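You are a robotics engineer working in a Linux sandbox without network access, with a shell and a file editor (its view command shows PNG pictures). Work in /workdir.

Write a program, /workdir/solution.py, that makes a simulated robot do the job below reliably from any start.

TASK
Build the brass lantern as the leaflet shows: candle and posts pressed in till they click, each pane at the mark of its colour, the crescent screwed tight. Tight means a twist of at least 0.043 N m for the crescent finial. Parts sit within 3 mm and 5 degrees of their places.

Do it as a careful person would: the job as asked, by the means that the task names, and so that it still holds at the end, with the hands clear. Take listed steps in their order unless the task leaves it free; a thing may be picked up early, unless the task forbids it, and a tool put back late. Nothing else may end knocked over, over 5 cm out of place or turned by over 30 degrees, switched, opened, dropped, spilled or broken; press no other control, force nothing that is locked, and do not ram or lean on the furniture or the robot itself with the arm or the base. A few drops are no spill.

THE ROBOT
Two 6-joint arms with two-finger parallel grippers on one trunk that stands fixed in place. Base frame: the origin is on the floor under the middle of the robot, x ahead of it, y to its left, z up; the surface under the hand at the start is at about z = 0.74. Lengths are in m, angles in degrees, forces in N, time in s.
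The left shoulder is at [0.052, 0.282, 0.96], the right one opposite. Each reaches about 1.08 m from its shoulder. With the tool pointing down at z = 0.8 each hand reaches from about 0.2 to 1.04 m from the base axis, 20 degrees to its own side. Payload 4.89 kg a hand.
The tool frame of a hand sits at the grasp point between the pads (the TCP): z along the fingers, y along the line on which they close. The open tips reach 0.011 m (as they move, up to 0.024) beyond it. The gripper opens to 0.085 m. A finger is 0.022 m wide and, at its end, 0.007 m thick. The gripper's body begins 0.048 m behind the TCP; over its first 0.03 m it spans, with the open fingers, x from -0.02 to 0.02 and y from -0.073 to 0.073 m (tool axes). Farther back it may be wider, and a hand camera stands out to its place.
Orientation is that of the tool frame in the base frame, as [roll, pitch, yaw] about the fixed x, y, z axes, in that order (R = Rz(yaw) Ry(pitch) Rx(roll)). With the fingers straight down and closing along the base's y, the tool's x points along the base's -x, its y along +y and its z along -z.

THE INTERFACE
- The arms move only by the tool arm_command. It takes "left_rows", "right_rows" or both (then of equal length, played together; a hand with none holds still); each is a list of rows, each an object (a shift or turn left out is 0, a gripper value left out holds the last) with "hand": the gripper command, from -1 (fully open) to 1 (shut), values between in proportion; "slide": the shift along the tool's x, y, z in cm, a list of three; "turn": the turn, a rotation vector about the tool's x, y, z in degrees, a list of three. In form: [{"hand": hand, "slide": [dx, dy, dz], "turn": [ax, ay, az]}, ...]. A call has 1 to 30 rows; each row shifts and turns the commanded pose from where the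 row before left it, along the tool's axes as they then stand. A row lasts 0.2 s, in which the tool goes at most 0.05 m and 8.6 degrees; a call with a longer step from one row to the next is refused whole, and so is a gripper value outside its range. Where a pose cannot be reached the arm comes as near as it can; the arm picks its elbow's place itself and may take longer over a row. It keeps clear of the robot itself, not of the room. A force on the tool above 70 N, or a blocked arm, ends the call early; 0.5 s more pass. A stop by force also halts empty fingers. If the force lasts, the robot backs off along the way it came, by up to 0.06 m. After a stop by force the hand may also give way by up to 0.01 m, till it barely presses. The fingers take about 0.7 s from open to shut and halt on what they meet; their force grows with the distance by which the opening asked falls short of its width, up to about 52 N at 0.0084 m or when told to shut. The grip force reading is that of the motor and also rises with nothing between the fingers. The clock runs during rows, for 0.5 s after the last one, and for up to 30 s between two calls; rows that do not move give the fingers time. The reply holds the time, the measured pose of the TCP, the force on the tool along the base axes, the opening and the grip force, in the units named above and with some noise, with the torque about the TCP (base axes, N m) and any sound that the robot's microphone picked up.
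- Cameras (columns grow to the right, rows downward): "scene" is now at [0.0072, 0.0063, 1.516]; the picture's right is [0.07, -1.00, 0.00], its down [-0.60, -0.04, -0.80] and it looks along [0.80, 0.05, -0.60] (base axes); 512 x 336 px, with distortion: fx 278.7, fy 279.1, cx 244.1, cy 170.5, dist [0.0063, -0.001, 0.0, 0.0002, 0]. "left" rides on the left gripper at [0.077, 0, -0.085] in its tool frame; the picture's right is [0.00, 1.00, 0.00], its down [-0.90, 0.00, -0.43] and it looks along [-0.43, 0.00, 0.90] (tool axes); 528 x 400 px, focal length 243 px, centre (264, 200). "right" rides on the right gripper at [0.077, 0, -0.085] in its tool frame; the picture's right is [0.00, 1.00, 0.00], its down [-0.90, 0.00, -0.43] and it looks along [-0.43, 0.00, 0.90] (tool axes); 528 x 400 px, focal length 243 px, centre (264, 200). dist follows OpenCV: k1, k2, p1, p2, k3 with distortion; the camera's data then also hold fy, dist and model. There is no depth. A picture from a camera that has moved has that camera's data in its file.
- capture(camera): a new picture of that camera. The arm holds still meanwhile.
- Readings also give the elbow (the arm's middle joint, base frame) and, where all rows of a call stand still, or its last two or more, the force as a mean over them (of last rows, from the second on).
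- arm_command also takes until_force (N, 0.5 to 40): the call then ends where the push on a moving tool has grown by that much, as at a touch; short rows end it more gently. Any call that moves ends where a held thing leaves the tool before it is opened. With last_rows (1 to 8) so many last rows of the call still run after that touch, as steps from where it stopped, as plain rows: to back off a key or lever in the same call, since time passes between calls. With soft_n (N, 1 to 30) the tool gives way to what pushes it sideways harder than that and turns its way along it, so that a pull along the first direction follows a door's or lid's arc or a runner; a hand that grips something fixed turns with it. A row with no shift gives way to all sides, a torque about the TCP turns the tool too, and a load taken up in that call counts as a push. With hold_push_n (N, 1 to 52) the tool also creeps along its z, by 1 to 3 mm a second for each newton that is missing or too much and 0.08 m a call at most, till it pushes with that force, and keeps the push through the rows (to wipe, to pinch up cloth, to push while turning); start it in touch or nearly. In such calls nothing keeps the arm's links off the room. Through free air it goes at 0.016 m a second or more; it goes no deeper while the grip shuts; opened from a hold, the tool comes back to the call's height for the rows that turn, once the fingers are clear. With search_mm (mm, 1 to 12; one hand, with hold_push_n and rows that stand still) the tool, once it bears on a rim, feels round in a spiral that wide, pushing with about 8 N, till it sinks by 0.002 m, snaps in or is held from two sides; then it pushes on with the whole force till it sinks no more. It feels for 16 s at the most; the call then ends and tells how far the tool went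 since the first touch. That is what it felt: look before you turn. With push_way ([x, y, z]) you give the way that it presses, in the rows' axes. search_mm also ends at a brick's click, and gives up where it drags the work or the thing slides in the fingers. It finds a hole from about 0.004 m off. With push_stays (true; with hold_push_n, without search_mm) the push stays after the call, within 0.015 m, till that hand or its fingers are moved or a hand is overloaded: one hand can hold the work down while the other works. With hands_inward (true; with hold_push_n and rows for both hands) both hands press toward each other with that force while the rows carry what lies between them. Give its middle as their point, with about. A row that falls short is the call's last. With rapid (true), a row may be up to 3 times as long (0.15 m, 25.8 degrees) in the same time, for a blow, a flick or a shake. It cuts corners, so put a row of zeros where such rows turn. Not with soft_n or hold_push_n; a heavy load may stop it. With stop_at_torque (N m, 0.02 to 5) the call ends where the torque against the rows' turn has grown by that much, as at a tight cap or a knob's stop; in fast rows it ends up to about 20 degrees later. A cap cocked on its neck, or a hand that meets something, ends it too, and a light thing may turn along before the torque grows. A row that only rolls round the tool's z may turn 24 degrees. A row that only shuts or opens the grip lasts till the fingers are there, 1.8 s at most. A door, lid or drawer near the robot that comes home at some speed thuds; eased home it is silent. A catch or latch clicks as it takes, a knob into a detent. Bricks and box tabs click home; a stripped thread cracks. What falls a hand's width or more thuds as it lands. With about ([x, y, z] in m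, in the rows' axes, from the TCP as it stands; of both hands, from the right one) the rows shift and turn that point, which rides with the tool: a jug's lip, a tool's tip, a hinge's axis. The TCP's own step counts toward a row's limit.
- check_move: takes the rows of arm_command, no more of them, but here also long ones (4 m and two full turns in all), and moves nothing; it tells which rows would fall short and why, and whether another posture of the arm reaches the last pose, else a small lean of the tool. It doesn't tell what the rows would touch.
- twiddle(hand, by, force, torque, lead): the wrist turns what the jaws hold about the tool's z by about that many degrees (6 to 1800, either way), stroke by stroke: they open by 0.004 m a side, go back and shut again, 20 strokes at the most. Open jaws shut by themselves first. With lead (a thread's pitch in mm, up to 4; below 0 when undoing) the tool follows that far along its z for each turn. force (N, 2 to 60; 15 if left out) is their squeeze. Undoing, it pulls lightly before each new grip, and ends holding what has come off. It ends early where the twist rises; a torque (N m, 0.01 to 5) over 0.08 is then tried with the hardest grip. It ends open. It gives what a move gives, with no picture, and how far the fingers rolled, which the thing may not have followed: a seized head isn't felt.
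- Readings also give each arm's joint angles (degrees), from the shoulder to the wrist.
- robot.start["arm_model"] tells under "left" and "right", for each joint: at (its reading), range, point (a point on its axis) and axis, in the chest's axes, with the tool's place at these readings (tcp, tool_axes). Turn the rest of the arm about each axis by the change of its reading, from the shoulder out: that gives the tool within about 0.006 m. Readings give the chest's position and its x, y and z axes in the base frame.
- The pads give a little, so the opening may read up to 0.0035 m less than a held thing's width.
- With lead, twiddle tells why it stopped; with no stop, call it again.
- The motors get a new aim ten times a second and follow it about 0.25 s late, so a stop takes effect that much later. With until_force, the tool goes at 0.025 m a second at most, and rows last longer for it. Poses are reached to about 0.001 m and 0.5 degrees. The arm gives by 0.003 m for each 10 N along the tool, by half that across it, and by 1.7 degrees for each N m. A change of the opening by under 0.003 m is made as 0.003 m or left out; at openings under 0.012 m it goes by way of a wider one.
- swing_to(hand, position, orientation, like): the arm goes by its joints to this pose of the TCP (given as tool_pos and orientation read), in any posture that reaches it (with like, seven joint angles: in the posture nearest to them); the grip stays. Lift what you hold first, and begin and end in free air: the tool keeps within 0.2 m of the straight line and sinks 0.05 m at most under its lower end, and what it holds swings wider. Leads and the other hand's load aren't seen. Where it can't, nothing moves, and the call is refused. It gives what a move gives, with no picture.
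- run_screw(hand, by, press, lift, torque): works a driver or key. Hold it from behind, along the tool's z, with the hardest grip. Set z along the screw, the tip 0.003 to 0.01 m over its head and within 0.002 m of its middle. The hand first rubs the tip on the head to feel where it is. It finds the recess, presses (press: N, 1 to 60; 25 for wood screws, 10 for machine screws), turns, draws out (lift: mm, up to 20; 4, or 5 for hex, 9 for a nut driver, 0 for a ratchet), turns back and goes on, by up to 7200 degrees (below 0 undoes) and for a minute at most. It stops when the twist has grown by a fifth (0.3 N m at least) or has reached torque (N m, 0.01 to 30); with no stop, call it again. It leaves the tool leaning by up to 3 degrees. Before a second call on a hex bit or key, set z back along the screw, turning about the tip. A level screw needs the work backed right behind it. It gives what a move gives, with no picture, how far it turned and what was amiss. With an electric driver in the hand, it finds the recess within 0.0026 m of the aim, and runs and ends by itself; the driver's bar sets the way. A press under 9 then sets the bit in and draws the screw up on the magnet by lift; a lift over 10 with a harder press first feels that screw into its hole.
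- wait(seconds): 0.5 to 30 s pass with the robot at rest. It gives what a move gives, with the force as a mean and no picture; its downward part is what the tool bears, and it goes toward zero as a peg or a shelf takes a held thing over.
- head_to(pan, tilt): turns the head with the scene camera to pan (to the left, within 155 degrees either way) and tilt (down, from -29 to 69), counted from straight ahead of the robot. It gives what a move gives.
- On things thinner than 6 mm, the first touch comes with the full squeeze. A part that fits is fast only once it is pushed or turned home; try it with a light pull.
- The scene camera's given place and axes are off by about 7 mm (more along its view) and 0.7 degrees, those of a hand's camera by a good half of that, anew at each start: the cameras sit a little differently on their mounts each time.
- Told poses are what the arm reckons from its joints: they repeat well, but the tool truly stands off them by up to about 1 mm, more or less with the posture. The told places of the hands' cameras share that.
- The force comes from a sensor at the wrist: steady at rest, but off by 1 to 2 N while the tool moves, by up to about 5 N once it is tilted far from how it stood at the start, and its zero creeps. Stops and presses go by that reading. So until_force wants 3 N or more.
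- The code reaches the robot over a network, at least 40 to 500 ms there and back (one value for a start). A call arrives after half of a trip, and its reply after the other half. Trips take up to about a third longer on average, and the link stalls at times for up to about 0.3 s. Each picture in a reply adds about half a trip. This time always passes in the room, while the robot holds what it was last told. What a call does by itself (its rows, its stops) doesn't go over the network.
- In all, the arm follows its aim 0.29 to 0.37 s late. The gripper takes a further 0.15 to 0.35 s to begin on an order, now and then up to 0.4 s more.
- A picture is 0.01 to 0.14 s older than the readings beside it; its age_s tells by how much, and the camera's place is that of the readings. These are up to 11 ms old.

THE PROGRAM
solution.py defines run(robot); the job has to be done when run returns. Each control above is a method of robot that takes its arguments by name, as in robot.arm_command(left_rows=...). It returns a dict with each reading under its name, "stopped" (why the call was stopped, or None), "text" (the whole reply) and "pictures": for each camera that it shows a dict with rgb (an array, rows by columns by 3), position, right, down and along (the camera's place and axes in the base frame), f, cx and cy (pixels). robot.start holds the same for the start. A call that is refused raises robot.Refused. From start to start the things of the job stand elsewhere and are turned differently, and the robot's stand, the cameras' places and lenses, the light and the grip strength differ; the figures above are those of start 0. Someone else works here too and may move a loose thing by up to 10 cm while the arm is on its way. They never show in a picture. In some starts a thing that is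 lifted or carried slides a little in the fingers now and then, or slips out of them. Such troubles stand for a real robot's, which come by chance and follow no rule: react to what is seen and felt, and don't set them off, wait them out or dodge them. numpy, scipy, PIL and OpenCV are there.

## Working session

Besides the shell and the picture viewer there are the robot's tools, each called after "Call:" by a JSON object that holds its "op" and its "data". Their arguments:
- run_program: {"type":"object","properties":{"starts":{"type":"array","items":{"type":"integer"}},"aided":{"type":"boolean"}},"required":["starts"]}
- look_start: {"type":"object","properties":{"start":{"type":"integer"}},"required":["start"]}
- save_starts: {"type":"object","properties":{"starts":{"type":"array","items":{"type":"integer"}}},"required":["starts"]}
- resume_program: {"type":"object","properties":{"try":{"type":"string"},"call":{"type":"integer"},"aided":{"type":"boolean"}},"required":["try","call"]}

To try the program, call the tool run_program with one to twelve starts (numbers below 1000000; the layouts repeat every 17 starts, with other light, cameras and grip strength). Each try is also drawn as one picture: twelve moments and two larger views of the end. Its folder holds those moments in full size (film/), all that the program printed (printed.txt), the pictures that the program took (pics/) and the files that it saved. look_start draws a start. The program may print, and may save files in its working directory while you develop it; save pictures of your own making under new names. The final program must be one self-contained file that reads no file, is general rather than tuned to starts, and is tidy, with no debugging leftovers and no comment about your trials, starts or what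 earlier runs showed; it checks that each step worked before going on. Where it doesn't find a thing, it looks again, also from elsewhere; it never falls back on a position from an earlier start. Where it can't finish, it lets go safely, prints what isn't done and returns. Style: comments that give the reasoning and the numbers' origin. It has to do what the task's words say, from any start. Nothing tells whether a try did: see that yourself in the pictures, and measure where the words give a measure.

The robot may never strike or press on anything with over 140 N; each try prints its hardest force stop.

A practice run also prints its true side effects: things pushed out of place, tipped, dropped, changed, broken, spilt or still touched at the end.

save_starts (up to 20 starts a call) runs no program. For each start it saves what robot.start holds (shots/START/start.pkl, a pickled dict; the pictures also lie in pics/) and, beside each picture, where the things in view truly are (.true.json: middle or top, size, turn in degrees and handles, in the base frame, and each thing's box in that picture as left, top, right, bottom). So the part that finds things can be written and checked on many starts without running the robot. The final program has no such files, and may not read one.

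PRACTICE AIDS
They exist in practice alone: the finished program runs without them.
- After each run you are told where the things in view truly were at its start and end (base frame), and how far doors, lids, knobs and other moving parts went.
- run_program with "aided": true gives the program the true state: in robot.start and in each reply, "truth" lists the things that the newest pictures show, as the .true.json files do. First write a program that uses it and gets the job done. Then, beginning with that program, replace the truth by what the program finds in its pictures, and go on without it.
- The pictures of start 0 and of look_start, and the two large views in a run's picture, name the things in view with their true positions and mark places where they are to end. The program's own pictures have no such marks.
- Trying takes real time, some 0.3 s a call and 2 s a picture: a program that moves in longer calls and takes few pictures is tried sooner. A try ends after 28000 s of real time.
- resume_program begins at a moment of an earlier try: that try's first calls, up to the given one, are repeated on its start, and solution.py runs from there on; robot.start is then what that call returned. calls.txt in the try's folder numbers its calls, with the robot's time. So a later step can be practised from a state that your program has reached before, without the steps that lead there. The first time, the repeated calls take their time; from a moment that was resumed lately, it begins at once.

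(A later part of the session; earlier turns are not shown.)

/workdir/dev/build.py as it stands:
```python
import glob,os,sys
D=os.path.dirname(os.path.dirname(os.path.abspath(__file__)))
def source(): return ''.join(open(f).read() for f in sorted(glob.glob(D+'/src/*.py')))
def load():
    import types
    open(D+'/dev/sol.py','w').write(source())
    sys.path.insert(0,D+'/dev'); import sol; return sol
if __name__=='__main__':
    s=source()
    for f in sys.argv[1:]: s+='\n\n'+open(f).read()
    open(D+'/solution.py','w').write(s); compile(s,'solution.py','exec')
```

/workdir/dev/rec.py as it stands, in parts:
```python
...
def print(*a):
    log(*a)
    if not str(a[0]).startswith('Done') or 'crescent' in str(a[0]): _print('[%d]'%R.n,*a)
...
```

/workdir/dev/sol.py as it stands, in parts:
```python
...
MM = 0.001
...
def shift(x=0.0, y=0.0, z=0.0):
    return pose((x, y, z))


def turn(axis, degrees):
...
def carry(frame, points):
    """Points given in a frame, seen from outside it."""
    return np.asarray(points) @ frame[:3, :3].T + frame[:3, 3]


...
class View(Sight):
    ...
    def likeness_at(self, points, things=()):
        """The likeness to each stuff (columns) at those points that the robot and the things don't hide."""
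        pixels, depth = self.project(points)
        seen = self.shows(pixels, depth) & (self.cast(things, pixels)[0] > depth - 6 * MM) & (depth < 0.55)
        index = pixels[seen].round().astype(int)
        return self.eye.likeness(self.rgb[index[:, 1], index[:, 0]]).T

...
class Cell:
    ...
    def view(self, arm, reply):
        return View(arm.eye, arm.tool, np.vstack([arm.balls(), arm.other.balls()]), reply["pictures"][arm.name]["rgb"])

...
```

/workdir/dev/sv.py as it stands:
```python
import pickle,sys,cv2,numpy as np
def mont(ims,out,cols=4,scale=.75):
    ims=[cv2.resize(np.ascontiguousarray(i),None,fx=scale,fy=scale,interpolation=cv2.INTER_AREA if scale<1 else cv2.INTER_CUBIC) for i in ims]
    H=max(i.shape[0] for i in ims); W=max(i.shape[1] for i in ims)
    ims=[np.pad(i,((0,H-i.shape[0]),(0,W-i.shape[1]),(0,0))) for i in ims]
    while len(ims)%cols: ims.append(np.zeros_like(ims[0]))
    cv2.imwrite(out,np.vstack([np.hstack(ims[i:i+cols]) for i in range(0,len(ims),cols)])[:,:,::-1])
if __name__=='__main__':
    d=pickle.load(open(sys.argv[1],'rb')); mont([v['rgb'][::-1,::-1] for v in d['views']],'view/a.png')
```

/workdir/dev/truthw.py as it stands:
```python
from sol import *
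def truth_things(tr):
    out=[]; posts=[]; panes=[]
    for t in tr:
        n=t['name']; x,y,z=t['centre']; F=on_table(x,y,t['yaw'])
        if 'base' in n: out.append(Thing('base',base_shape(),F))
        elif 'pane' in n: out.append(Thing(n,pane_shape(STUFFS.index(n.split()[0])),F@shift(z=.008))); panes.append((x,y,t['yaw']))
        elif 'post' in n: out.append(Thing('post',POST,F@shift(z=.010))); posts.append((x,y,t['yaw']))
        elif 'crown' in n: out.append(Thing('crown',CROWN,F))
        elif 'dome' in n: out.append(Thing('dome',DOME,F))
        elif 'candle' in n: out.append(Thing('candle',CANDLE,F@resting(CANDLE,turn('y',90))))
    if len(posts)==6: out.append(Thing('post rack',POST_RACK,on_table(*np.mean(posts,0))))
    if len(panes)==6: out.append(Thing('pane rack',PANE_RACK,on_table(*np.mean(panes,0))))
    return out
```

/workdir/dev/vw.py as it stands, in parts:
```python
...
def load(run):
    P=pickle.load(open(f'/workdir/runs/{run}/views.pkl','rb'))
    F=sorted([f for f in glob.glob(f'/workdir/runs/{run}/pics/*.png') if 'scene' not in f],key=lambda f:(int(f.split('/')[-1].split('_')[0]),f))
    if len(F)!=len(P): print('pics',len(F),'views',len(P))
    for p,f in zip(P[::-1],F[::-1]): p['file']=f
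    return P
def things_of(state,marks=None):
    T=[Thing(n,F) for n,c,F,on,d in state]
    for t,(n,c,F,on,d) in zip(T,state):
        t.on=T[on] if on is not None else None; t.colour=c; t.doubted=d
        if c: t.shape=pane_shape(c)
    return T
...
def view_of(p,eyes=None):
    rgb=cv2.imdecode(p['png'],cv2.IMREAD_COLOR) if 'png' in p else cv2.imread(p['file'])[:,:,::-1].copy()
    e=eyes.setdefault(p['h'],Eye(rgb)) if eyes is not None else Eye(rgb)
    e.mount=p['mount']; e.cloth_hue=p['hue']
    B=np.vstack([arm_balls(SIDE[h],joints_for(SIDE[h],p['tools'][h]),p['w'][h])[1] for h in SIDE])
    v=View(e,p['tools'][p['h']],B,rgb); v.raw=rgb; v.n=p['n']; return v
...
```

```bash
cd /workdir && cat src/f_hands.py
```

```text
# ---------------------------------------------------------------------------------------------
# Gripping, handing over and setting down
# ---------------------------------------------------------------------------------------------

BACKED = shift(z=-0.055)  # from a grasp to where the fingers are clear of the part
CLEAR = 2.5 * MM  # the least gap on the last, guarded stretch; things are known to about 1 mm
TOUCH = 4  # N; the force reading wanders by up to 2 N while the tool moves


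class Grasp:
    """The tool's pose in a part's frame. It is worked out in a frame with z up: the pads close on a point,
    and the fingertips reach past it until their lowest corner is down to a level."""

    def __init__(self, axes, point, level, width, room, upright=np.eye(4)):
        self.width, self.opening = width * MM, (width + 2 * room) * MM
        corner = 11 * MM * abs(axes[2, 0]) + (self.opening / 2 + 7 * MM) * abs(axes[2, 1])
        self.overlap = min((point[2] - level - corner) / -axes[2, 2], 26 * MM)
        self.tool = inverse(upright) @ pose(point, axes[:3, :3]) @ shift(z=self.overlap - tip_reach(self.width))
        self.cost = (180 - lean_of(axes)) / 100 + abs(axes[2, 1])  # the straighter from above, the better


@lru_cache(None)
def top_grasps(kind):
    """The grasps with which a part can be put in."""
    point, level, width, room, steepest = kind.top_grip
    spins = range(0, 360, 60) if point[1] else range(0, 180, 180 if width < 6 else ROUND)
    tilts = np.linspace(-steepest, steepest, 2 * -(-steepest // 12) + 1)
    return [Grasp(turn("z", spin + flip) @ turn("y", tilt) @ DOWN, carry(turn("z", spin), point) * MM, level * MM, width, room)
            for spin, flip, tilt in product(spins, (0, 180), tilts)]


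def side_grasps(thing):
    """Grasps across a part that lies."""
    if not thing.kind.side_grip or lean_of(thing.frame) < 45:
        return []
    along, width = thing.kind.side_grip
    heading = np.degrees(np.arctan2(thing.frame[1, 2], thing.frame[0, 2]))
    rolls = (0, -8, 8, -15, 15) if thing.period == ROUND else (0,)
    grasps = [Grasp(turn("z", heading + flip) @ turn("x", roll) @ turn("y", tilt) @ DOWN, carry(thing.frame, [0, 0, along * MM]),
                    TABLE + MM, width, 5.5, thing.frame)
              for flip, roll, tilt in product((0, 180), rolls, (0, -14, 14, -28, 28))]
    return [grasp for grasp in grasps if grasp.overlap > MM]


def share(given, opening, grasp):
    """Whether a second hand can come to a grasp while the first holds the part."""
    first = padded(hand_balls(given, opening))
    return all(gap_between(first, padded(hand_balls(grasp.tool @ shift(z=-back), grasp.opening)), 0.01) > CLEAR
               for back in (0, 0.02))


class Hands:
    def __init__(self, cell, finder):
        self.cell, self.finder = cell, finder

    def picks(self, thing, grasps):
        """The (arm, grasp) pairs that can take a thing where it is, best first."""
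        def cost(option):
            arm, tool = option[0], thing.frame @ option[1].tool
            stretch = np.linalg.norm(tool[:3, 3] - shoulder(arm.side))
            return option[1].cost + 0.2 * arm.effort(tool) + 0.6 * stretch + self.cell.whim()

        spaces = {arm: Space(self.cell, arm, spared=[thing]) for arm in self.cell.arms if not arm.load}
        for arm, grasp in sorted(product(spaces, grasps), key=cost):
            tool, spaces[arm].floor = thing.frame @ grasp.tool, TABLE - CLEAR
            if lean_of(tool) > 130 and spaces[arm].gap_at(
                    [tool, tool @ shift(z=-0.025), tool @ BACKED, shift(z=0.03) @ tool], grasp.opening) > CLEAR:
                yield arm, grasp

    def close_on(self, arm, thing, grasp):
        """Feels its way to a grasp and grips; backs off again unless the jaws then have the thing's width."""
        cell, goal = self.cell, thing.frame @ grasp.tool
        cell.glide(arm, goal @ shift(z=-0.045))
        cell.glide(arm, goal @ shift(z=-0.006), 0.005, until_force=TOUCH) or cell.glide(arm, goal, 0.002, until_force=TOUCH)
        if apart(arm.tool, goal)[0] < 3 * MM:
            cell.jaws(arm, 0)
            if -3.5 * MM < arm.opening - grasp.width < 2 * MM and arm.opening > 2 * MM:  # the pads give
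                # They have centred the thing and turned it square to themselves; along them it is where it was.
                x, _, z = carry(inverse(arm.tool), goal[:3, 3])
                thing.frame = arm.tool @ shift(x, 0, z) @ inverse(grasp.tool)
                arm.hold(thing)
                return True
            cell.jaws(arm, grasp.opening)
        cell.glide(arm, arm.tool @ BACKED, 0.005)
        return False

    def pick(self, arm, thing, grasp, lift=0.03):
        cell, root = self.cell, thing.on or thing
        cell.travel(arm, thing.frame @ grasp.tool @ BACKED, grasp.opening)
        view, guess = cell.look(arm), Guess(cell.group(root), (3, 3, 0, 0, 0, 2))
        fit([guess], [view], cell.things, 9, view_spread=[0.1])
        if root.doubted or (guess.points > 25 and guess.support < SUPPORTED - 0.1):
            guess.undo()
            root.doubted = True
            raise Trouble(f"the {root.name} isn't where it was")
        if not self.close_on(arm, thing, grasp):
            thing.doubted = root.doubted = True
            raise Trouble(f"the grip missed the {thing.name}")
        cell.glide(arm, shift(z=lift) @ arm.tool, 0.006)

    def let_go(self, arm, opening):
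        """The jaws first open a crack and wait, which catches a part that the pads have set swaying."""
        arm.load = None
        self.cell.command(arm, [jaw_row(min(arm.opening + 4.6 * MM, opening))] + 3 * STILL)
        self.cell.jaws(arm, opening)
        self.cell.glide(arm, arm.tool @ BACKED)

    def measure(self, arm, reference, rough, lantern=None):
        """Finds how the load sits in the hand from both cameras, in the frame that the reference arm reckons with.
        The pads centre it and keep it square to themselves, but it may have slid and swung between them."""
        cell, thing = self.cell, arm.load
        views, pivot, expected = [cell.look(reference), cell.look(reference.other)], arm.tool @ shift(z=0.012), thing.frame
        if lantern and lantern.doubted:
            raise Trouble("the base has been moved")
        starts = [(0, 0, 0)] + [(0, 0, swing) for swing in (-8, 8, -18, 18, -30, 30)] + [(-8, 0, 0), (8, 0, 0), (0, 10, 0)]
        spread = np.array((4, 1, 5, 3, 6, 6.0) if rough else (0.7, 0.7, 0.7, 0.4, 0.4, 1))
        if arm.opening < 6 * MM:  # a flat part lies quite flat on the pads
            spread *= (1, 0.4, 1, 0.2, 1, 0.1)
        best = None
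        for x, z, swing in starts if rough else starts[:1]:
            thing.frame = pivot @ shift(x * MM, 0, z * MM) @ turn("y", swing) @ inverse(pivot) @ expected
            guesses = [Guess([thing], spread, pivot)]
            guesses += [Guess(cell.group(lantern), (2, 2, 0, 0, 0, 1))] if lantern else []
            fit(guesses, views, cell.things, 8 if rough else 4, view_spread=[0.1, 1.2])
            if not best or guesses[0].support > best[0] + 0.05:
                best = guesses[0].support, guesses[0].points, thing.frame
            if best[0] > 0.65:
                break
        support, points, thing.frame = best
        if points > 25 and support < SUPPORTED - 0.1:
            thing.frame = expected
            return not rough or cell.setbacks > 2  # in the end the touch has to tell
        arm.hold(thing)
        return True

    def meeting(self, giver, thing, given, grasp):
        """A pose of the part at which the hands can meet in a V: low, and over a clear part of the table."""
        taker, one, other = giver.other, given[:3, 2], grasp.tool[:3, 2]
        up, across = -(one + other) / np.linalg.norm(one + other), (one - other) / np.linalg.norm(one - other)
        vee = inverse(pose(thing.shape.middle, np.c_[np.cross(across, up), across, up]))
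        spaces = [Space(self.cell, arm, spared=[thing]) for arm in (giver, taker)]
        spots = [(x, y) for x, y in self.finder.clear_spots(thing, (0.72, 0), pitch=16) if x < 0.9 and abs(y) < 0.3]
        options = product(enumerate(spots), (0.1, 0.14, 0.19, 0.25), (0, -35, 35), (0, -20, 20))
        for (_, (x, y)), height, yaw, lean in sorted(options, key=lambda o: o[0][0] / 150 + o[1] + (abs(o[2]) + abs(o[3])) / 1000):
            frame = shift(x, y, TABLE + height) @ turn("z", yaw) @ turn("y", lean) @ turn("z", 90 - 90 * giver.side) @ vee
            tools = [[tool, tool @ BACKED] for tool in (frame @ given, frame @ grasp.tool)]
            if (all(arm.reaches(tool) for arm, pair in zip((giver, taker), tools) for tool in pair)
                    and all(space.gap_at(pair, 0.06) > 0.02 for space, pair in zip(spaces, tools))):
                return frame
        return None

    def hand_over(self, giver, grasp, frame):
        cell, taker, thing = self.cell, giver.other, giver.load
        cell.travel(giver, frame @ inverse(giver.in_hand))
        cell.travel(taker, thing.frame @ grasp.tool @ BACKED, grasp.opening)
        if not self.measure(giver, taker, rough=True) or not share(inverse(giver.in_hand), giver.opening, grasp):
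            raise Trouble(f"the {thing.name} has shifted in the {giver.name} hand")
        if not self.close_on(taker, thing, grasp):
            raise Trouble(f"the {taker.name} hand missed the {thing.name}")
        self.let_go(giver, giver.opening + 0.016)

    def set_down(self, arm, spots, places=()):
        """Sets the load in the first of the places (poses) or else spots that is in reach, the way up that it is now."""
        cell, thing = self.cell, arm.load
        space, weight, opening = Space(cell, arm), 12 if thing.name == "base" else 0, arm.opening + 0.011
        foot = np.r_[thing.middle[:2], carry(thing.frame, thing.shape.corners)[:, 2].min()]
        for place in [*places, *(shift(*((x, y, TABLE) - foot)) @ thing.frame for x, y in spots)]:
            rise = 0.012 + max(carry(place, thing.shape.corners)[:, 2].min() - TABLE, 0) * 2.5  # over a rack's top
            down = place @ inverse(arm.in_hand)
            above = shift(z=rise) @ down
            if space.gap_at([above], opening, arm.cargo()) > TIGHT and space.gap_at([down @ BACKED], opening) > 0:
                # Low and straight if that is clear, so that a slip does no harm.
                way = line(arm.tool, above, 0.01)
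                if Space(cell, arm, beside=arm.other.balls()).gap_at(way, arm.opening, arm.cargo()) > TIGHT - 2 * MM:
                    cell.glide(arm, above, 0.02)
                else:
                    cell.travel(arm, above)
                cell.glide(arm, shift(z=-0.004 - weight * GIVE_ALONG) @ down, 0.0015, until_force=TOUCH + weight / 2)
                self.let_go(arm, opening)
                thing.frame = place
                return
        raise Trouble(f"there is no place to set the {thing.name} down")
```

```bash
cd /workdir && cat src/g_job.py; cat dev/rec.py
```

```text
# ---------------------------------------------------------------------------------------------
# The job
# ---------------------------------------------------------------------------------------------

# Where the parts' feet end up in the base's frame, felt by the hands on the finished lantern.
CANDLE_SEAT, CROWN_SEAT, DOME_SEAT, FINIAL_SEAT = (shift(z=mm * MM) for mm in (12.5, 108, 113.8, 187.8))
POST_SEATS = [turn("z", 60 * corner) @ shift(SOCKET_RADIUS, 0, 14.5 * MM) for corner in range(6)]
PANE_SEATS = [turn("z", 30 + 60 * side) @ shift(SLOT_RADIUS, 0, 12 * MM) @ turn("z", 90) for side in range(6)]
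THREAD = 6.5 * MM  # the finial's way down the stud, about six turns
WORK_PLACE = (0.69, 0)  # both hands reach it from straight above, even at the finial's height
# Where to feel for a place that a part has missed (mm, mm, degrees); the lead-ins are over 1 mm wide.
FEELS = [(0, 0, 0), (1.3, 0, 0), (-1.3, 0, 0), (0, 1.3, 0), (0, -1.3, 0), (0, 0, 2), (0, 0, -2),
         (2.5, 0, 0), (-2.5, 0, 0), (1.3, 2.2, 0), (-1.3, -2.2, 0), (-1.3, 2.2, 0), (1.3, -2.2, 0)]
TRIES = 8


class Job:
    def __init__(self, robot):
        self.cell = Cell(robot)
        self.finder = Finder(self.cell)
        self.hands = Hands(self.cell, self.finder)
        self.base = self.finder.base
        self.to_do = ["base", "candle", "posts", "panes", "crown", "dome", "crescent"]

    def persist(self, step, *args):
        """Repeats a step until it works; each try begins from what the last one left."""
        for self.cell.setbacks in range(TRIES):
            try:
                self.finder.clear_doubts()
                return step(*args)
            except Trouble as trouble:
                if self.cell.setbacks == TRIES - 1:
                    raise
                print(f"Trying again: {trouble}.")

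    def build(self):
        finder, loose = self.finder, self.finder.loose
        finder.survey()
        self.persist(self.place_base)
        self.persist(finder.calibrate)
        self.done("base")
        self.add(loose["candle"], CANDLE_SEAT)
        self.done("candle")
        # The racks' near rows first, and the places farthest from the rack first, so that the hand passes over little.
        for post, seat in zip(sorted(finder.posts, key=lambda post: post.middle[0]), self.far_first(POST_SEATS, finder.posts)):
            self.add(post, POST_SEATS[seat])
        self.done("posts")
        free = self.far_first(PANE_SEATS, finder.panes)
        for pane in sorted(finder.panes, key=lambda pane: pane.middle[0]):
            side = next(side for side in free if finder.marks[side] == pane.colour)
            free.remove(side)
            self.add(pane, PANE_SEATS[side])
        self.done("panes")
        for name, step, seat in (("crown", "crown", CROWN_SEAT), ("dome", "dome", DOME_SEAT), ("finial", "crescent", FINIAL_SEAT)):
            self.add(loose[name], seat)
            self.done(step)

    def far_first(self, seats, parts):
        rack = np.mean([part.middle for part in parts], 0)
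        return sorted(range(len(seats)), key=lambda k: -np.linalg.norm((self.base.frame @ seats[k])[:3, 3] - rack))

    def add(self, thing, seat):
        thing.berths.append((self.base, seat))
        self.persist(self.install, thing, seat)

    def done(self, step):
        self.to_do.remove(step)
        print(f"Done: {step}.")

    def place_base(self):
        """Sets the base where both hands reach it and there is room round it, if need be by moving loose parts."""
        finder, loose = self.finder, list(self.finder.loose.values())
        spot = finder.clear_spots(self.base, WORK_PLACE, movable=loose)[0]
        site = Thing("base", on_table(*spot, yaw_of(self.base.frame)))
        for thing in loose:
            nearest = np.linalg.norm(carry(thing.frame, thing.shape.skin)[:, :2] - spot, axis=1).min()
            if self.cell.holder(thing) or nearest < 0.1 + 0.03 * (thing.name == "dome"):
                self.move(thing, finder.clear_spots(thing, thing.middle[:2], planned=[site]))
                finder.clear_doubts()
        if self.cell.holder(self.base) or apart(self.base.frame, site.frame)[0] > 0.025:
            self.move(self.base, [spot] + finder.clear_spots(self.base, spot))

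    def move(self, thing, spots):
        if not self.cell.holder(thing):
            arm, grasp = next(self.hands.picks(thing, top_grasps(thing.kind) + side_grasps(thing)), (None, None))
            if not arm:
                raise Trouble(f"no hand can grip the {thing.name}")
            self.hands.pick(arm, thing, grasp, lift=0.016)
        self.hands.set_down(self.cell.holder(thing), spots)
        thing.doubted = thing is not self.base  # a light part may roll or rock as the jaws open

    def approach(self, arm, thing, in_hand, seat):
        """The seat, turned as suits the arm, and the way from it to where the part is shown to the cameras.
        None if the hand has no room there."""
        kind, space = thing.kind, Space(self.cell, arm, spared=[thing])
        width, room = kind.top_grip[2] * MM, kind.top_grip[3] * MM

        def tool_for(turned):
            return self.base.frame @ turned @ inverse(in_hand)

        def cost(turned):
            roll = arm.side * joints_for(arm.side, tool_for(turned))[5]
            return abs(roll + 140) if kind.name == "finial" else arm.effort(tool_for(turned)) + abs(roll) / 400

        for turned in sorted((seat @ turn("z", angle) for angle in range(0, 360, kind.period)), key=cost):
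            tool = tool_for(turned)
            if lean_of(tool) > 135 and space.gap_at([tool, tool @ shift(z=-0.02), tool @ BACKED], width + 2 * room) > CLEAR:
                outward = self.base.frame[:3, :2] @ seat[:2, 3] if seat[:2, 3].any() else -tool[:3, 0] * [1, 1, 0]
                for aside, above in ((kind.aside, 0.02), (0.6 * kind.aside, 0.03), (0, 0.04)):
                    away = shift(*(aside * outward / np.linalg.norm(outward) + (kind.depth + above) * UP))
                    if space.gap_at([away @ tool], width, carry(in_hand, thing.shape.coarse_skin)) > (TIGHT if aside else 0):
                        return turned, away
        return None

    def handing(self, giver, thing, given, opening, seat):
        """A grasp for the other hand and a pose for handing over, or None."""
        grasps = [grasp for grasp in top_grasps(thing.kind) if grasp.cost < 0.05 and share(given, opening, grasp)]
        # Best with the taker's jaws square to the giver's.
        for grasp in sorted(grasps, key=lambda grasp: round(abs(grasp.tool[:3, 1] @ given[:3, 1]), 1))[:4]:
            if self.approach(giver.other, thing, inverse(grasp.tool), seat):
                frame = self.hands.meeting(giver, thing, given, grasp)
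                if frame is not None:
                    return grasp, frame
        return None

    def take(self, thing, seat):
        """Gets a part into a hand that can put it in: directly, by way of the other hand, or from a better place."""
        hands = self.hands
        for arm, grasp in hands.picks(thing, top_grasps(thing.kind)):
            if self.approach(arm, thing, inverse(grasp.tool), seat):
                return hands.pick(arm, thing, grasp)
        for arm, grasp in hands.picks(thing, side_grasps(thing)):
            if self.handing(arm, thing, grasp.tool, grasp.width, seat):
                return hands.pick(arm, thing, grasp)
        if thing.on:
            raise Trouble(f"no hand can bring the {thing.name} to its place")
        self.move(thing, self.finder.clear_spots(thing, WORK_PLACE))
        raise Trouble(f"the {thing.name} had to be moved to where it can be gripped well")

    def install(self, thing, seat):
        cell = self.cell
        if not thing.home:
            if cell.holder(thing) and cell.setbacks == TRIES // 2:
                self.put_back(cell.holder(thing))
                raise Trouble(f"the {thing.name} is to be gripped anew")
            if not cell.holder(thing):
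                self.take(thing, seat)
            arm = cell.holder(thing)
            if not self.approach(arm, thing, arm.in_hand, seat):
                handing = self.handing(arm, thing, inverse(arm.in_hand), arm.opening, seat)
                if not handing:
                    self.put_back(arm)
                    raise Trouble(f"the {thing.name} can't be put in as it is held")
                self.hands.hand_over(arm, *handing)
            self.insert(cell.holder(thing), thing, seat)
        if thing.kind.press and not thing.clicked:
            self.push_home(thing)
        self.check(thing)

    def watch(self, arm, tools):
        """Brings the other hand's camera to where it adds most to the arm's own, clear of the arm's coming poses.
        The load will be measured at the first two of them."""
        cell, watcher, thing = self.cell, arm.other, arm.load
        swept = np.vstack([arm.balls(tool, arm.opening + 0.02) for tool in tools])
        space = Space(cell, watcher, spared=[thing], beside=swept)
        point = np.mean([(tool @ arm.in_hand)[:3, 3] for tool in tools[:2]], 0) + 0.03 * UP
        stations = [watcher.tool] + [viewpoint(point, heading * watcher.side, tilt, distance) for heading, tilt, distance
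                                     in product((0, 30, 60, 90, 115), (20, 35), (0.23, 0.29))]
        stations = [station for station in stations if space.gap_at([station], FULL_OPENING) > 0.015]
        costs = np.array([0.25 * watcher.effort(station) + cell.whim() for station in stations])
        for tool in tools[:2]:
            thing.frame = tool @ arm.in_hand
            own = evidence(Sight(arm.eye, tool, arm.balls(tool)), thing, cell.things)
            for k, station in enumerate(stations):
                sight = Sight(watcher.eye, station, np.vstack([arm.balls(tool), watcher.balls(station, FULL_OPENING)]))
                costs[k] += 0.5 * vagueness(own + evidence(sight, thing, cell.things), thing)
        thing.frame = arm.tool @ arm.in_hand
        for k in np.argsort(costs):
            if k == 0 and stations[0] is watcher.tool or cell.go(watcher, stations[k]):
                if watcher.opening < FULL_OPENING - 3 * MM:
                    cell.jaws(watcher, FULL_OPENING)
                return
        cell.park(watcher)

    def insert(self, arm, thing, seat):
        """Measures the load beside its place and again just over it, lowers it in, and lets go."""
        cell, hands, kind = self.cell, self.hands, thing.kind
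        approach = self.approach(arm, thing, arm.in_hand, seat)
        if not approach:
            raise Trouble(f"the {thing.name} can't be put in as it is held")
        (seat, away), poised, screwed = approach, shift(z=kind.depth + 0.006), kind.name == "finial"

        def tool_at(offset, feel=np.eye(4)):
            return offset @ self.base.frame @ seat @ feel @ inverse(arm.in_hand)

        cell.travel(arm, tool_at(away))
        self.watch(arm, [arm.tool, tool_at(poised), tool_at(np.eye(4)) @ BACKED]
                   + [tool_at(np.eye(4)) @ turn("z", roll) for roll in range(0, 360, 45 if screwed else 360)])
        if not hands.measure(arm, arm, True, self.base):
            raise Trouble(f"the {thing.name} can't be made out in the hand")
        cell.glide(arm, tool_at(away))
        if cell.glide(arm, tool_at(poised), 0.005, until_force=TOUCH):
            cell.glide(arm, tool_at(away), 0.005)
            raise Trouble(f"the {thing.name} met something on the way to its place")
        hands.measure(arm, arm, False, self.base)
        # A first miss more likely comes of a slide in the fingers, which calls for measuring anew.
        for x, y, twist in FEELS if cell.setbacks else FEELS[:1]:
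            feel = shift(x * MM, y * MM) @ turn("z", twist)
            cell.trim(arm, tool_at(poised, feel), arm.in_hand[:3, 3])
            thing.home, thing.clicked = self.press(arm, tool_at(shift(z=THREAD * screwed), feel), bool(kind.press))
            if thing.home:
                break
            cell.glide(arm, shift(z=max(tool_at(poised)[2, 3] - arm.tool[2, 3], 0.005)) @ arm.tool, 0.004)
        else:
            cell.glide(arm, shift(z=0.012) @ arm.tool, 0.004)
            raise Trouble(f"the {thing.name} didn't go in")
        if screwed:
            self.screw(arm)
        thing.on, thing.frame = self.base, thing.frame if screwed else self.base.frame @ seat
        hands.let_go(arm, (kind.top_grip[2] + 2 * kind.top_grip[3]) * MM)

    def press(self, arm, seated, clicks):
        """Lowers the tool toward its seated pose, giving way sideways. Tells whether the part got down into
        its place, and whether it clicked."""
        cell = self.cell
        cell.command(arm, STILL)
        rest, cell.heard = arm.force, []
        cell.glide(arm, shift(z=-0.002) @ seated, 0.0012, until_force=TOUCH)
        cell.command(arm, STILL)
        for _ in range(30):
            push, height = arm.force - rest, arm.tool[2, 3] - seated[2, 3]
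            clicked = any("snap" in sound for sound in cell.heard)
            # An unclicked part stands 1.3 mm high, and a click takes up to 45 N. On a rim 8 N are enough to know.
            down = height < (3.3 if clicks else 2.2) * MM and push[2] > 2
            if (clicked or push[2] > 48 if clicks else down) or height < -3.5 * MM or push[2] > 8 and not down:
                break
            sideways = np.clip(GIVE_ACROSS * push[:2], -MM, MM) * (abs(push[:2]) > 1)
            cell.follow(arm, [shift(*sideways, -(1.8 if clicks and down else 1) * MM) @ arm.tool], settle=True)
        push = arm.force - rest
        cell.follow(arm, [shift(*GIVE_ACROSS * push[:2], GIVE_ALONG * max(push[2] - 1.5, 0)) @ arm.tool], settle=True)
        return down or clicked, clicked

    def push_home(self, thing):
        """Presses a part in with the fingertips on its shoulder, for when it slides in the grip before it clicks."""
        cell, (level, opening) = self.cell, thing.kind.press
        grasps = [Grasp(turn("z", spin) @ turn("y", tilt) @ DOWN, (0, 0, (level + 0.5) * MM), level * MM, opening, 7)
                  for spin, tilt in product(range(0, 360, ROUND), (0, 12, -12))]
        arm, grasp = next(self.hands.picks(thing, grasps), (None, None))
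        if not arm:
            raise Trouble(f"no hand can press on the {thing.name}")
        seated = thing.frame @ grasp.tool
        cell.travel(arm, seated @ BACKED, grasp.opening)
        cell.glide(arm, seated @ shift(z=-0.004), 0.005, until_force=TOUCH)
        cell.jaws(arm, opening * MM)
        thing.clicked = self.press(arm, seated, True)[1]
        cell.glide(arm, arm.tool @ shift(z=-0.003))
        self.hands.let_go(arm, grasp.opening)
        if not thing.clicked:
            raise Trouble(f"the {thing.name} didn't click")

    def check(self, thing):
        """Makes sure by both cameras that the part has stayed where the hand felt it go in."""
        cell, place = self.cell, thing.frame
        lantern = Guess([other for other in cell.group(self.base) if other is not thing], (2, 2, 0, 0, 0, 1))
        part, within = Guess([thing], (1, 1, 1, 2, 2, 3), shift(*place[:3, 3])), inverse(self.base.frame) @ place
        fit([part, lantern], [cell.look(arm) for arm in cell.arms], cell.things, 6)
        off = np.linalg.norm(thing.middle - carry(self.base.frame @ within, thing.shape.middle))
        if thing.clicked:
            thing.frame = self.base.frame @ within
        elif thing.name != "finial" and part.points > 40 and (off > 4.5 * MM or part.support < 0.25):
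            thing.home, thing.doubted = False, part.support < SUPPORTED
            raise Trouble(f"the {thing.name} isn't seen in its place")
        return off, part.support

    def screw(self, arm):
        """Turns the finial down with a light push till it is tight. If it tightens too soon, or not at all,
        it has not taken the thread well and is taken off again."""
        cell, finial = self.cell, arm.load
        stud, finial.home = shift(*finial.frame[:3, 3]), False
        # The first stroke is long and goes round the nut's own axis, so that the thread takes before the hand lets go.
        turns = [stud @ turn("z", -angle) @ inverse(stud) @ arm.tool for angle in np.arange(7, 130 - arm.roll, 7)]
        stopped, strokes = cell.follow(arm, turns, hold_push_n=2, stop_at_torque=0.08), 0
        while not (stopped and self.is_tight(arm)) and strokes < 24:
            if arm.roll > 110:
                self.regrip(arm, stud, -1)
                strokes += 1
            stopped = cell.command(arm, [{"turn": [0, 0, 10]}] * max(round((130 - arm.roll) / 10), 1), hold_push_n=2, stop_at_torque=0.08)
        # A sound thread takes 11 half turns after the first stroke.
        if 6 < strokes < 24:
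            finial.home = True
            return
        for _ in range(strokes + 3 if strokes < 24 else 0):
            if arm.roll < 0:
                self.regrip(arm, stud, 1)
            cell.command(arm, [{"turn": [0, 0, -10]}] * 15, hold_push_n=1)
        cell.glide(arm, shift(z=0.02) @ arm.tool, 0.004)
        raise Trouble("the finial didn't run down its thread")

    def regrip(self, arm, stud, way):
        """The open jaws roll by half a turn, come upright over the stud, and meet the crescent's faces again."""
        cell, finial, arm.load = self.cell, arm.load, None
        cell.jaws(arm, 0.045)
        upright = shift(*stud[:2, 3], arm.tool[2, 3]) @ turn("z", yaw_of(arm.tool @ DOWN)) @ DOWN
        cell.command(arm, [{"turn": [0, 0, 20 * way]}] * 9)
        cell.glide(arm, upright @ turn("z", 180))
        finial.frame = arm.tool @ inverse(top_grasps(finial.kind)[0].tool)
        arm.hold(finial)
        cell.jaws(arm, 0)

    def is_tight(self, arm):
        """Inches on through the dome's play. 0.12 N m is well over the 0.043 asked and over the sensor's noise."""
        self.cell.command(arm, STILL * 2)
        slack = arm.torque[2]
        for _ in range(14):
            self.cell.command(arm, [{"turn": [0, 0, 1]}] + STILL)
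            if arm.torque[2] - slack > 0.12:
                return True
        return False

    def put_back(self, arm):
        """Sets the load down: in its rack if it has one, else on a clear spot."""
        thing = arm.load
        places = [holder.frame @ berth @ turn("z", angle) for holder, berth in thing.berths if holder is not self.base
                  for angle in range(0, 360, thing.period)]
        places.sort(key=lambda place: arm.effort(place @ inverse(arm.in_hand)))
        self.hands.set_down(arm, self.finder.clear_spots(thing, thing.middle[:2]), places)
        thing.doubted = True

    def stand_clear(self):
        for arm in self.cell.arms:
            with suppress(Trouble):
                if arm.load:
                    self.put_back(arm)
        for arm in self.cell.arms:
            with suppress(Trouble):
                self.cell.park(arm)


def run(robot):
    job = Job(robot)
    try:
        job.build()
    except (Trouble, robot.Refused) as trouble:
        print(f"Giving up: {trouble}. Not done: {', '.join(job.to_do)}.")
    job.stand_clear()
# ---- dev only: logging and recording
import pickle,time,traceback,resource
np.set_printoptions(precision=1,suppress=True,linewidth=200)
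STOP_AFTER=None
class Rec:
    def __init__(s,robot): s.r=robot; s.start=robot.start; s.Refused=robot.Refused; s.n=0; s.clock=0; s.truth=robot.start.get('truth',[]); s.last=robot.start
    def arm_command(s,**k):
        r=s.r.arm_command(**k); s.n+=1; s.clock=r['clock']; s.last=r
        CALLS.append(dict(n=s.n,k={a:b for a,b in k.items()},r={a:b for a,b in r.items() if a not in('pictures','text','truth')}))
        odd={a:b for a,b in r.items() if not a.startswith(('left_','right_','chest','head','right joints','left joints','stopped')) and a not in('stops so far','text','truth','pictures','clock','taken')}
        if odd and odd!={'heard':'snap'}: print('ODD',odd)
        if r['stopped'] and 'as much as was asked' not in r['stopped']: log('STOP',r['stopped'][:200])
        return r
    def capture(s,**k):
        r=s.r.capture(**k); s.n+=1; s.truth=r.get('truth',[]); return r
R=None; PICS=[]; CALLS=[]
LOG=open('log.txt','w'); _print=print
def log(*a): _print('[%d %.0fs]'%(R.n,R.clock),*a,file=LOG,flush=True)
def print(*a):
    log(*a)
    if not str(a[0]).startswith('Done') or 'crescent' in str(a[0]): _print('[%d]'%R.n,*a)
def state(cell): return [(t.name,t.colour,t.frame,cell.things.index(t.on) if t.on else None,t.doubted) for t in cell.things]
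_view=Cell.view
def view(self,arm,reply):
    v=_view(self,arm,reply)
    PICS.append(dict(n=R.n,h=arm.name,tools={a.name:a.tool for a in self.arms},w={a.name:a.opening for a in self.arms},mount=arm.eye.mount,hue=arm.eye.cloth_hue,state=state(self),truth=R.truth,
        load={a.name:self.things.index(a.load) for a in self.arms if a.load}))
    return v
Cell.view=view
def true_off(t):
    c=[x for x in R.truth if t.name in x['name']]
    if not c: return None
    x=min(c,key=lambda x:np.linalg.norm(x['centre']-t.middle)); return ((np.array(x['centre'])-t.middle)*1e3,x['tilt'])
def mmdeg(a,b): s=step_between(a,b); return np.r_[s[:3]*1e3,np.degrees(s[3:])]
_fit=fit; LAST=[]
def fit(guesses,*a,**k):
    _fit(guesses,*a,**k); LAST.append([(g.things[0].name,g.points,round(float(g.support),2)) for g in guesses])
def wrap(cls,name,before,after):
    f=getattr(cls,name)
    def g(self,*a,**k):
        b=before(self,*a,**k); LAST.clear()
        r=f(self,*a,**k); after(self,b,r,*a,**k); return r
    setattr(cls,name,g)
no=lambda *a,**k:None
wrap(Finder,'search',no,lambda s,b,r,t,*a:log('search',t.name,'NOT FOUND' if t.doubted else t.middle*1e3,[l[0][1:] for l in LAST]))
wrap(Finder,'calibrate',no,lambda s,b,r:log('calib',LAST,[mmdeg(MOUNT,a.eye.mount) for a in s.cell.arms],'base',s.base.middle*1e3,true_off(s.base)))
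wrap(Finder,'survey',no,lambda s,b,r:log('survey',LAST[-1],[mmdeg(MOUNT,a.eye.mount) for a in s.cell.arms],s.marks))
wrap(Hands,'pick',lambda s,a,t,g,**k:t.frame,lambda s,b,r,a,t,g,**k:log('pick',t.name,a.name,'tilt %.0f'%(180-lean_of(a.tool)),'w %.1f'%(a.opening*1e3),LAST,'F',a.force))
wrap(Hands,'measure',lambda s,a,*k,**kk:(a.in_hand,s.finder.base.frame),lambda s,b,r,a,ref,rough,*k:log(' measure',r,'rough' if rough else 'fine',mmdeg(b[0],a.in_hand),'base',mmdeg(b[1],s.finder.base.frame)[[0,1,5]],[[x[1:] for x in l] for l in LAST]))
TR=[]
_follow=Cell.follow
def follow(self,arm,tools,settle=False,**o):
    r=_follow(self,arm,tools,settle,**o)
    if settle: TR.append((arm.tool,arm.force))
    return r
Cell.follow=follow
def pre(s,a,seated,c): TR.clear(); return a.force,((a.tool@a.in_hand)[:2,3]-(seated@a.in_hand)[:2,3])*1e3 if a.load else 0
wrap(Job,'press',pre,lambda s,b,r,a,seated,c:log(' press',r,'start',b[1],' '.join('(%.1f %.1f %.1f|%.0f %.0f %.0f)'%(*(T[:3,3]-seated[:3,3])*1e3,*(F-b[0])) for T,F in TR)))
wrap(Job,'check',no,lambda s,b,r,t:log(' check',t.name,np.round(r[0]*1e3,1),LAST,'truth',true_off(t)))
wrap(Hands,'close_on',no,lambda s,b,r,a,t,g:log(' close',t.name,r,[(round(c['r'][a.name+'_width']*1e3,1),c['r'][a.name+'_ft_force']) for c in CALLS[-3:]]) if not r or a.other.load else 0)
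wrap(Job,'is_tight',no,lambda s,b,r,a:log(' tight',r,a.torque[2],a.tool[2,3]))
wrap(Job,'move',no,lambda s,b,r,t,sp:log('moved',t.name,t.middle*1e3))
wrap(Job,'push_home',no,lambda s,b,r,t:print('pushed home',t.name))
_done=Job.done
def done(self,step):
    _done(self,step); log('cpu %.0f mem %.0f'%(time.process_time(),resource.getrusage(0).ru_maxrss/1024))
    pickle.dump(dict(n=R.n,state=state(self.cell),marks=self.finder.marks,mounts=[a.eye.mount for a in self.cell.arms],hues=[a.eye.cloth_hue for a in self.cell.arms]),open('state_%s.pkl'%step,'wb'))
    if step==STOP_AFTER: raise SystemExit
Job.done=done
_run=run
def run(robot):
    global R; R=Rec(robot)
    try: _run(R)
    except SystemExit: pass
    except Exception: print(traceback.format_exc())
    pickle.dump(PICS,open('views.pkl','wb')); pickle.dump(CALLS,open('calls.pkl','wb'))
```

```bash
cd /workdir && cat dev/vw.py; cat dev/t5.py; cat runs/023_start48/log.txt | cut -c1-220 | head -60; ls runs/023_start48 runs/023_start48/pics | head -80
```

```text
# viewer for recorded runs: python vw.py RUN n1 n2 ... [-s scale] [-c name]
from off import *
import sol
def load(run):
    P=pickle.load(open(f'/workdir/runs/{run}/views.pkl','rb'))
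    F=sorted([f for f in glob.glob(f'/workdir/runs/{run}/pics/*.png') if 'scene' not in f],key=lambda f:(int(f.split('/')[-1].split('_')[0]),f))
    if len(F)!=len(P): print('pics',len(F),'views',len(P))
    for p,f in zip(P[::-1],F[::-1]): p['file']=f
    return P
def things_of(state,marks=None):
    T=[Thing(n,F) for n,c,F,on,d in state]
    for t,(n,c,F,on,d) in zip(T,state):
        t.on=T[on] if on is not None else None; t.colour=c; t.doubted=d
        if c: t.shape=pane_shape(c)
    return T
class E: pass
def view_of(p,eyes=None):
    rgb=cv2.imdecode(p['png'],cv2.IMREAD_COLOR) if 'png' in p else cv2.imread(p['file'])[:,:,::-1].copy()
    e=eyes.setdefault(p['h'],Eye(rgb)) if eyes is not None else Eye(rgb)
    e.mount=p['mount']; e.cloth_hue=p['hue']
    B=np.vstack([arm_balls(SIDE[h],joints_for(SIDE[h],p['tools'][h]),p['w'][h])[1] for h in SIDE])
    v=View(e,p['tools'][p['h']],B,rgb); v.raw=rgb; v.n=p['n']; return v
if __name__=='__main__':
    import argparse; a=argparse.ArgumentParser(); a.add_argument('run'); a.add_argument('n',type=int,nargs='+'); a.add_argument('-s',type=int,default=1); a.add_argument('-c'); a.add_argument('-r',type=int,default=60); a.add_argument('-k',type=int,default=2); a.add_argument('--raw',action='store_true'); a.add_argument('--next',action='store_true'); a=a.parse_args()
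    P=load(a.run); ims=[]
    for n in a.n:
        k=min(range(len(P)),key=lambda k:abs(P[k]['n']-n)); p=P[k]; v=view_of(p); T=things_of(p['state'])
        if a.next:
            k2=next(j for j in range(k,len(P)) if P[j]['n']>p['n']+1); q=P[k2]; T=things_of(q['state'])
            for h,i in q['load'].items(): T[i].frame=p['tools'][h]@inverse(q['tools'][h])@T[i].frame
        which=[t for t in T if t.name==a.c] if a.c else None
        if a.c and p['load'] and any(T[i].name==a.c for i in p['load'].values()): which=[T[i] for i in p['load'].values()]
        print(p['n'],p['h'])
        if a.c:
            c=v.project(which[0].middle[None])[0][0]; lo=(np.clip(c-a.r,0,np.array([528,400])-2*a.r)*a.s).astype(int)
            im=(cv2.resize(v.raw,None,fx=a.s,fy=a.s,interpolation=cv2.INTER_CUBIC) if a.raw else overlay(v,T,which,a.s)[::-1,::-1])[lo[1]:lo[1]+2*a.r*a.s,lo[0]:lo[0]+2*a.r*a.s][::-1,::-1]
        else: im=cv2.resize(v.raw,None,fx=a.s,fy=a.s,interpolation=cv2.INTER_CUBIC)[::-1,::-1] if a.raw else overlay(v,T,None,a.s)
        ims.append(im)
    mont(ims,'/workdir/view/a.png',min(a.k,len(ims)),1)
from vw import *
import sys
for run in sys.argv[1:]:
    P=load(run); P=[p for p in P if p['n']<=26]; eyes={}; V=[view_of(p,eyes) for p in P]
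    class C:
        arms=[]; things=[]
        def group(s,t): return Cell.group(s,t)
    c=C(); F=Finder(c); t0=time.time()
    for names in (("base",), ("post rack", "pane rack", "crown", "dome"), ("candle", "finial")):
        M=TableMap(V,F.known())
        for t in F.doubted():
            if t.name in names: F.search(t,V,M,SURE); print(t.name,t.doubted,t.middle*1e3,round(F.settle(t,V,(1,1,0,0,0,1)),2))
        fit([Guess(c.group(t), (4, 4, 0, 0, 0, 3)) for t in F.known() if not t.on], V, F.known(), 6, mount_spread=(3, 0.4))
    print(time.time()-t0)
[26 38s] search base [864.5 -60.3 754. ] [(1459, 0.74), (1459, 0.74)]
[26 38s] search post rack [827.3 217.6 751.8] [(2197, 0.57), (2192, 0.57)]
[26 38s] search pane rack [ 768.5 -367.8  753. ] [(1813, 0.67), (1975, 0.35), (1588, 0.39), (1700, 0.24)]
[26 38s] search crown [999.7 132.9 747. ] [(745, 0.89), (748, 0.89), (715, 0.62)]
[26 38s] search dome [1010.6 -310.3  781.5] [(382, 0.92), (386, 0.91), (390, 0.89), (115, 0.31), (132, 0.36), (354, 0.92)]
[26 38s] search candle [735.2  22.4 758. ] [(273, 0.78), (279, 0.82), (281, 0.68), (280, 0.69), (272, 0.78), (278, 0.72), (253, 0.02), (227, 0.06), (207, 0.05), (263, 0.07), (101, 0.0), (97, 0.0)]
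[26 38s] search finial [ 914.1 -201.   749. ] [(257, 0.83), (257, 0.82), (256, 0.84), (281, 0.42), (219, 0.39), (232, 0.3)]
[44 100s] Giving up: the panes' colours don't match the marks. Not done: base, candle, posts, panes, crown, dome, crescent.
runs/023_start48:
calls.pkl
calls.txt
film
film.png
log.txt
pics
printed.txt
solution.py
views.pkl

runs/023_start48/pics:
000_left.json
000_left.png
000_right.json
000_right.png
000_scene.json
000_scene.png
003_left.json
003_left.png
006_left.json
006_left.png
008_left.json
008_left.png
011_left.json
011_left.png
013_left.json
013_left.png
016_left.json
016_left.png
020_right.json
020_right.png
022_right.json
022_right.png
025_right.json
025_right.png
027_right.json
027_right.png
030_right.json
030_right.png
032_right.json
032_right.png
036_left.json
036_left.png
039_left.json
039_left.png
041_left.json
041_left.png
044_left.json
044_left.png
048_right.json
048_right.png
050_right.json
050_right.png
053_right.json
053_right.png
055_right.json
055_right.png
```

```bash
cd /workdir/dev && cat off.py | head -40; cat > t20.py <<'E'
from vw import *
import sys
run=sys.argv[1]
P=load(run); eyes={}; V=[view_of(p,eyes) for p in P]; T=things_of(P[-1]['state'])
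base=T[0]; panes=[t for t in T if t.name=='pane']
def colour(frame,ys,zs):
    points = carry(frame, [(0, y * MM, z * MM) for y, z in product(ys, zs)])
    L=[view.likeness_at(points, T) for view in V]
    like = np.vstack(L)
    return len(like),like.mean(0).round(2)
np.set_printoptions(precision=2,suppress=True)
for side in range(6): print('mark',colour(base.frame @ turn("z", 30 + 60 * side) @ shift(60.3 * MM), range(-12, 13, 4), [28]))
for p in panes: print('pane',colour(p.frame @ turn("z", 90), (-10, 0, 10), range(35, 90, 10)))
print([e.cloth_hue for e in eyes.values()])
E
python t20.py 023_start48; python vw.py 023_start48 8 20 22 25 -s 1
```

```text
import build,pickle,glob,time,sys; build.load()
from sol import *
from truthw import *
from sv import mont
np.set_printoptions(precision=2,suppress=True,linewidth=170)
SIDE={'right':1,'left':-1}
def survey_views(f):
    d=pickle.load(open(f,'rb')); eyes={v['h']:Eye(v['rgb']) for v in d['views'][:2]}; V=[]
    for v in d['views']:
        s=SIDE[v['h']]; T=pose(v['p'],v['R']); O=pose(*v['other'])
        V.append(View(eyes[v["h"]],T,np.vstack([arm_balls(s,joints_for(s,T),v['w'])[1],arm_balls(-s,joints_for(-s,O),.085)[1]]),v["rgb"])); V[-1].rgb=v['rgb']
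    return V,eyes,d['truth']
def overlay(view,things,which=None,scale=3,crop=None,mask=False):
    im=cv2.resize(view.raw,None,fx=scale,fy=scale,interpolation=cv2.INTER_CUBIC); P=[]
    if mask:
        m=cv2.resize(np.isfinite(view.robot_depth).astype(np.uint8),None,fx=scale,fy=scale,interpolation=cv2.INTER_NEAREST); im[m>cv2.erode(m,np.ones((3,3)))]=(255,0,255)
    for t in which or things:
        o=Outline(view,view.camera,t,things)
        if not len(o.points): continue
        off,w=pick_edges(o.scan(view,3),np.zeros(len(o.points)),1); P.append(o.pixels)
        for p,a,b in zip(o.pixels,off,w):
            q=((p+.5)*scale-.5).round().astype(int); im[q[1]:q[1]+2,q[0]:q[0]+2]=(255,255,255) if b>.5 and abs(a)<1 else (0,255,255) if b>.5 else (255,0,255)
    if crop and P:
        P=np.vstack(P); c=(P.min(0)+P.max(0))/2; lo=(np.clip(c-crop,0,np.array([528,400])-2*crop)*scale).astype(int); im=im[lo[1]:lo[1]+2*crop*scale,lo[0]:lo[0]+2*crop*scale]
    return im[::-1,::-1]
def classes(view):
    col=np.array([(0,70,70),(255,220,0),(255,128,200),(255,255,255),(255,0,0),(0,255,0),(60,60,255)],np.float32)
    return np.clip(np.einsum('khw,kc->hwc',view.eye.likeness(view.rgb)[:7],col),0,255).astype(np.uint8)[::-1,::-1]
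LAY={'base':([(base_shape(),np.eye(4))],60),'post rack':([(POST_RACK,np.eye(4))]+[(POST,h) for h in POST_HOLES],180),'pane rack':([(PANE_RACK,np.eye(4))]+[(pane_shape(),h) for h in PANE_GROOVES],180),
 'crown':([(CROWN,np.eye(4))],60),'dome':([(DOME,np.eye(4))],60),'candle':([(CANDLE,resting(CANDLE,turn('y',90)))],360),'finial':([(FINIAL,resting(FINIAL,turn('x',-105)))],360)}
def pkl_view(f,eyes):
    d=pickle.load(open(f,'rb')); h=list(d['pictures'])[0]; rgb=d['pictures'][h]['rgb']; B=[]; T={}
    for k,s in SIDE.items():
        T[k]=pose(d[k+'_tool_pos'],Rotation.from_euler('xyz',d[k+'_orientation'],degrees=True).as_matrix()); B.append(arm_balls(s,joints_for(s,T[k]),d[k+'_width'])[1])
    if h not in eyes: eyes[h]=Eye(rgb)
    v=View(eyes[h],T[h],np.vstack(B),rgb); v.rgb=rgb; v.tools=T; return v
def resid(views,thing,things,key,minn=6):
    R={}
    for v in views:
        o=Outline(v,v.camera,thing,things)
mark (112, array([0.  , 0.04, 0.  , 0.  , 0.  , 0.  , 1.  , 1.  ], dtype=float32))
mark (114, array([0.  , 0.06, 0.2 , 0.01, 1.  , 0.  , 0.  , 1.  ], dtype=float32))
mark (114, array([0.11, 0.01, 0.  , 0.  , 0.  , 0.97, 0.  , 0.97], dtype=float32))
mark (111, array([0.  , 0.04, 0.  , 0.  , 0.  , 0.  , 1.  , 1.  ], dtype=float32))
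mark (118, array([0.  , 0.07, 0.22, 0.05, 0.98, 0.  , 0.  , 0.98], dtype=float32))
mark (107, array([0.11, 0.01, 0.01, 0.  , 0.  , 0.98, 0.  , 0.98], dtype=float32))
pane (63, array([0.  , 0.57, 0.02, 0.  , 0.  , 0.41, 0.  , 0.41], dtype=float32))
pane (78, array([0.  , 0.06, 0.2 , 0.  , 1.  , 0.  , 0.  , 1.  ], dtype=float32))
pane (76, array([0.  , 0.03, 0.11, 0.4 , 0.79, 0.  , 0.41, 0.84], dtype=float32))
pane (18, array([0.  , 0.39, 0.  , 0.  , 0.  , 0.61, 0.  , 0.61], dtype=float32))
pane (35, array([0.  , 0.02, 0.07, 0.37, 0.5 , 0.  , 0.53, 0.78], dtype=float32))
pane (54, array([0.  , 0.06, 0.21, 0.  , 0.99, 0.  , 0.  , 0.99], dtype=float32))
[(np.float32(-0.20613241), np.float32(-0.24397755)), (np.float32(-0.18924189), np.float32(-0.23309374))]
7 left
20 right
22 right
24 right
```

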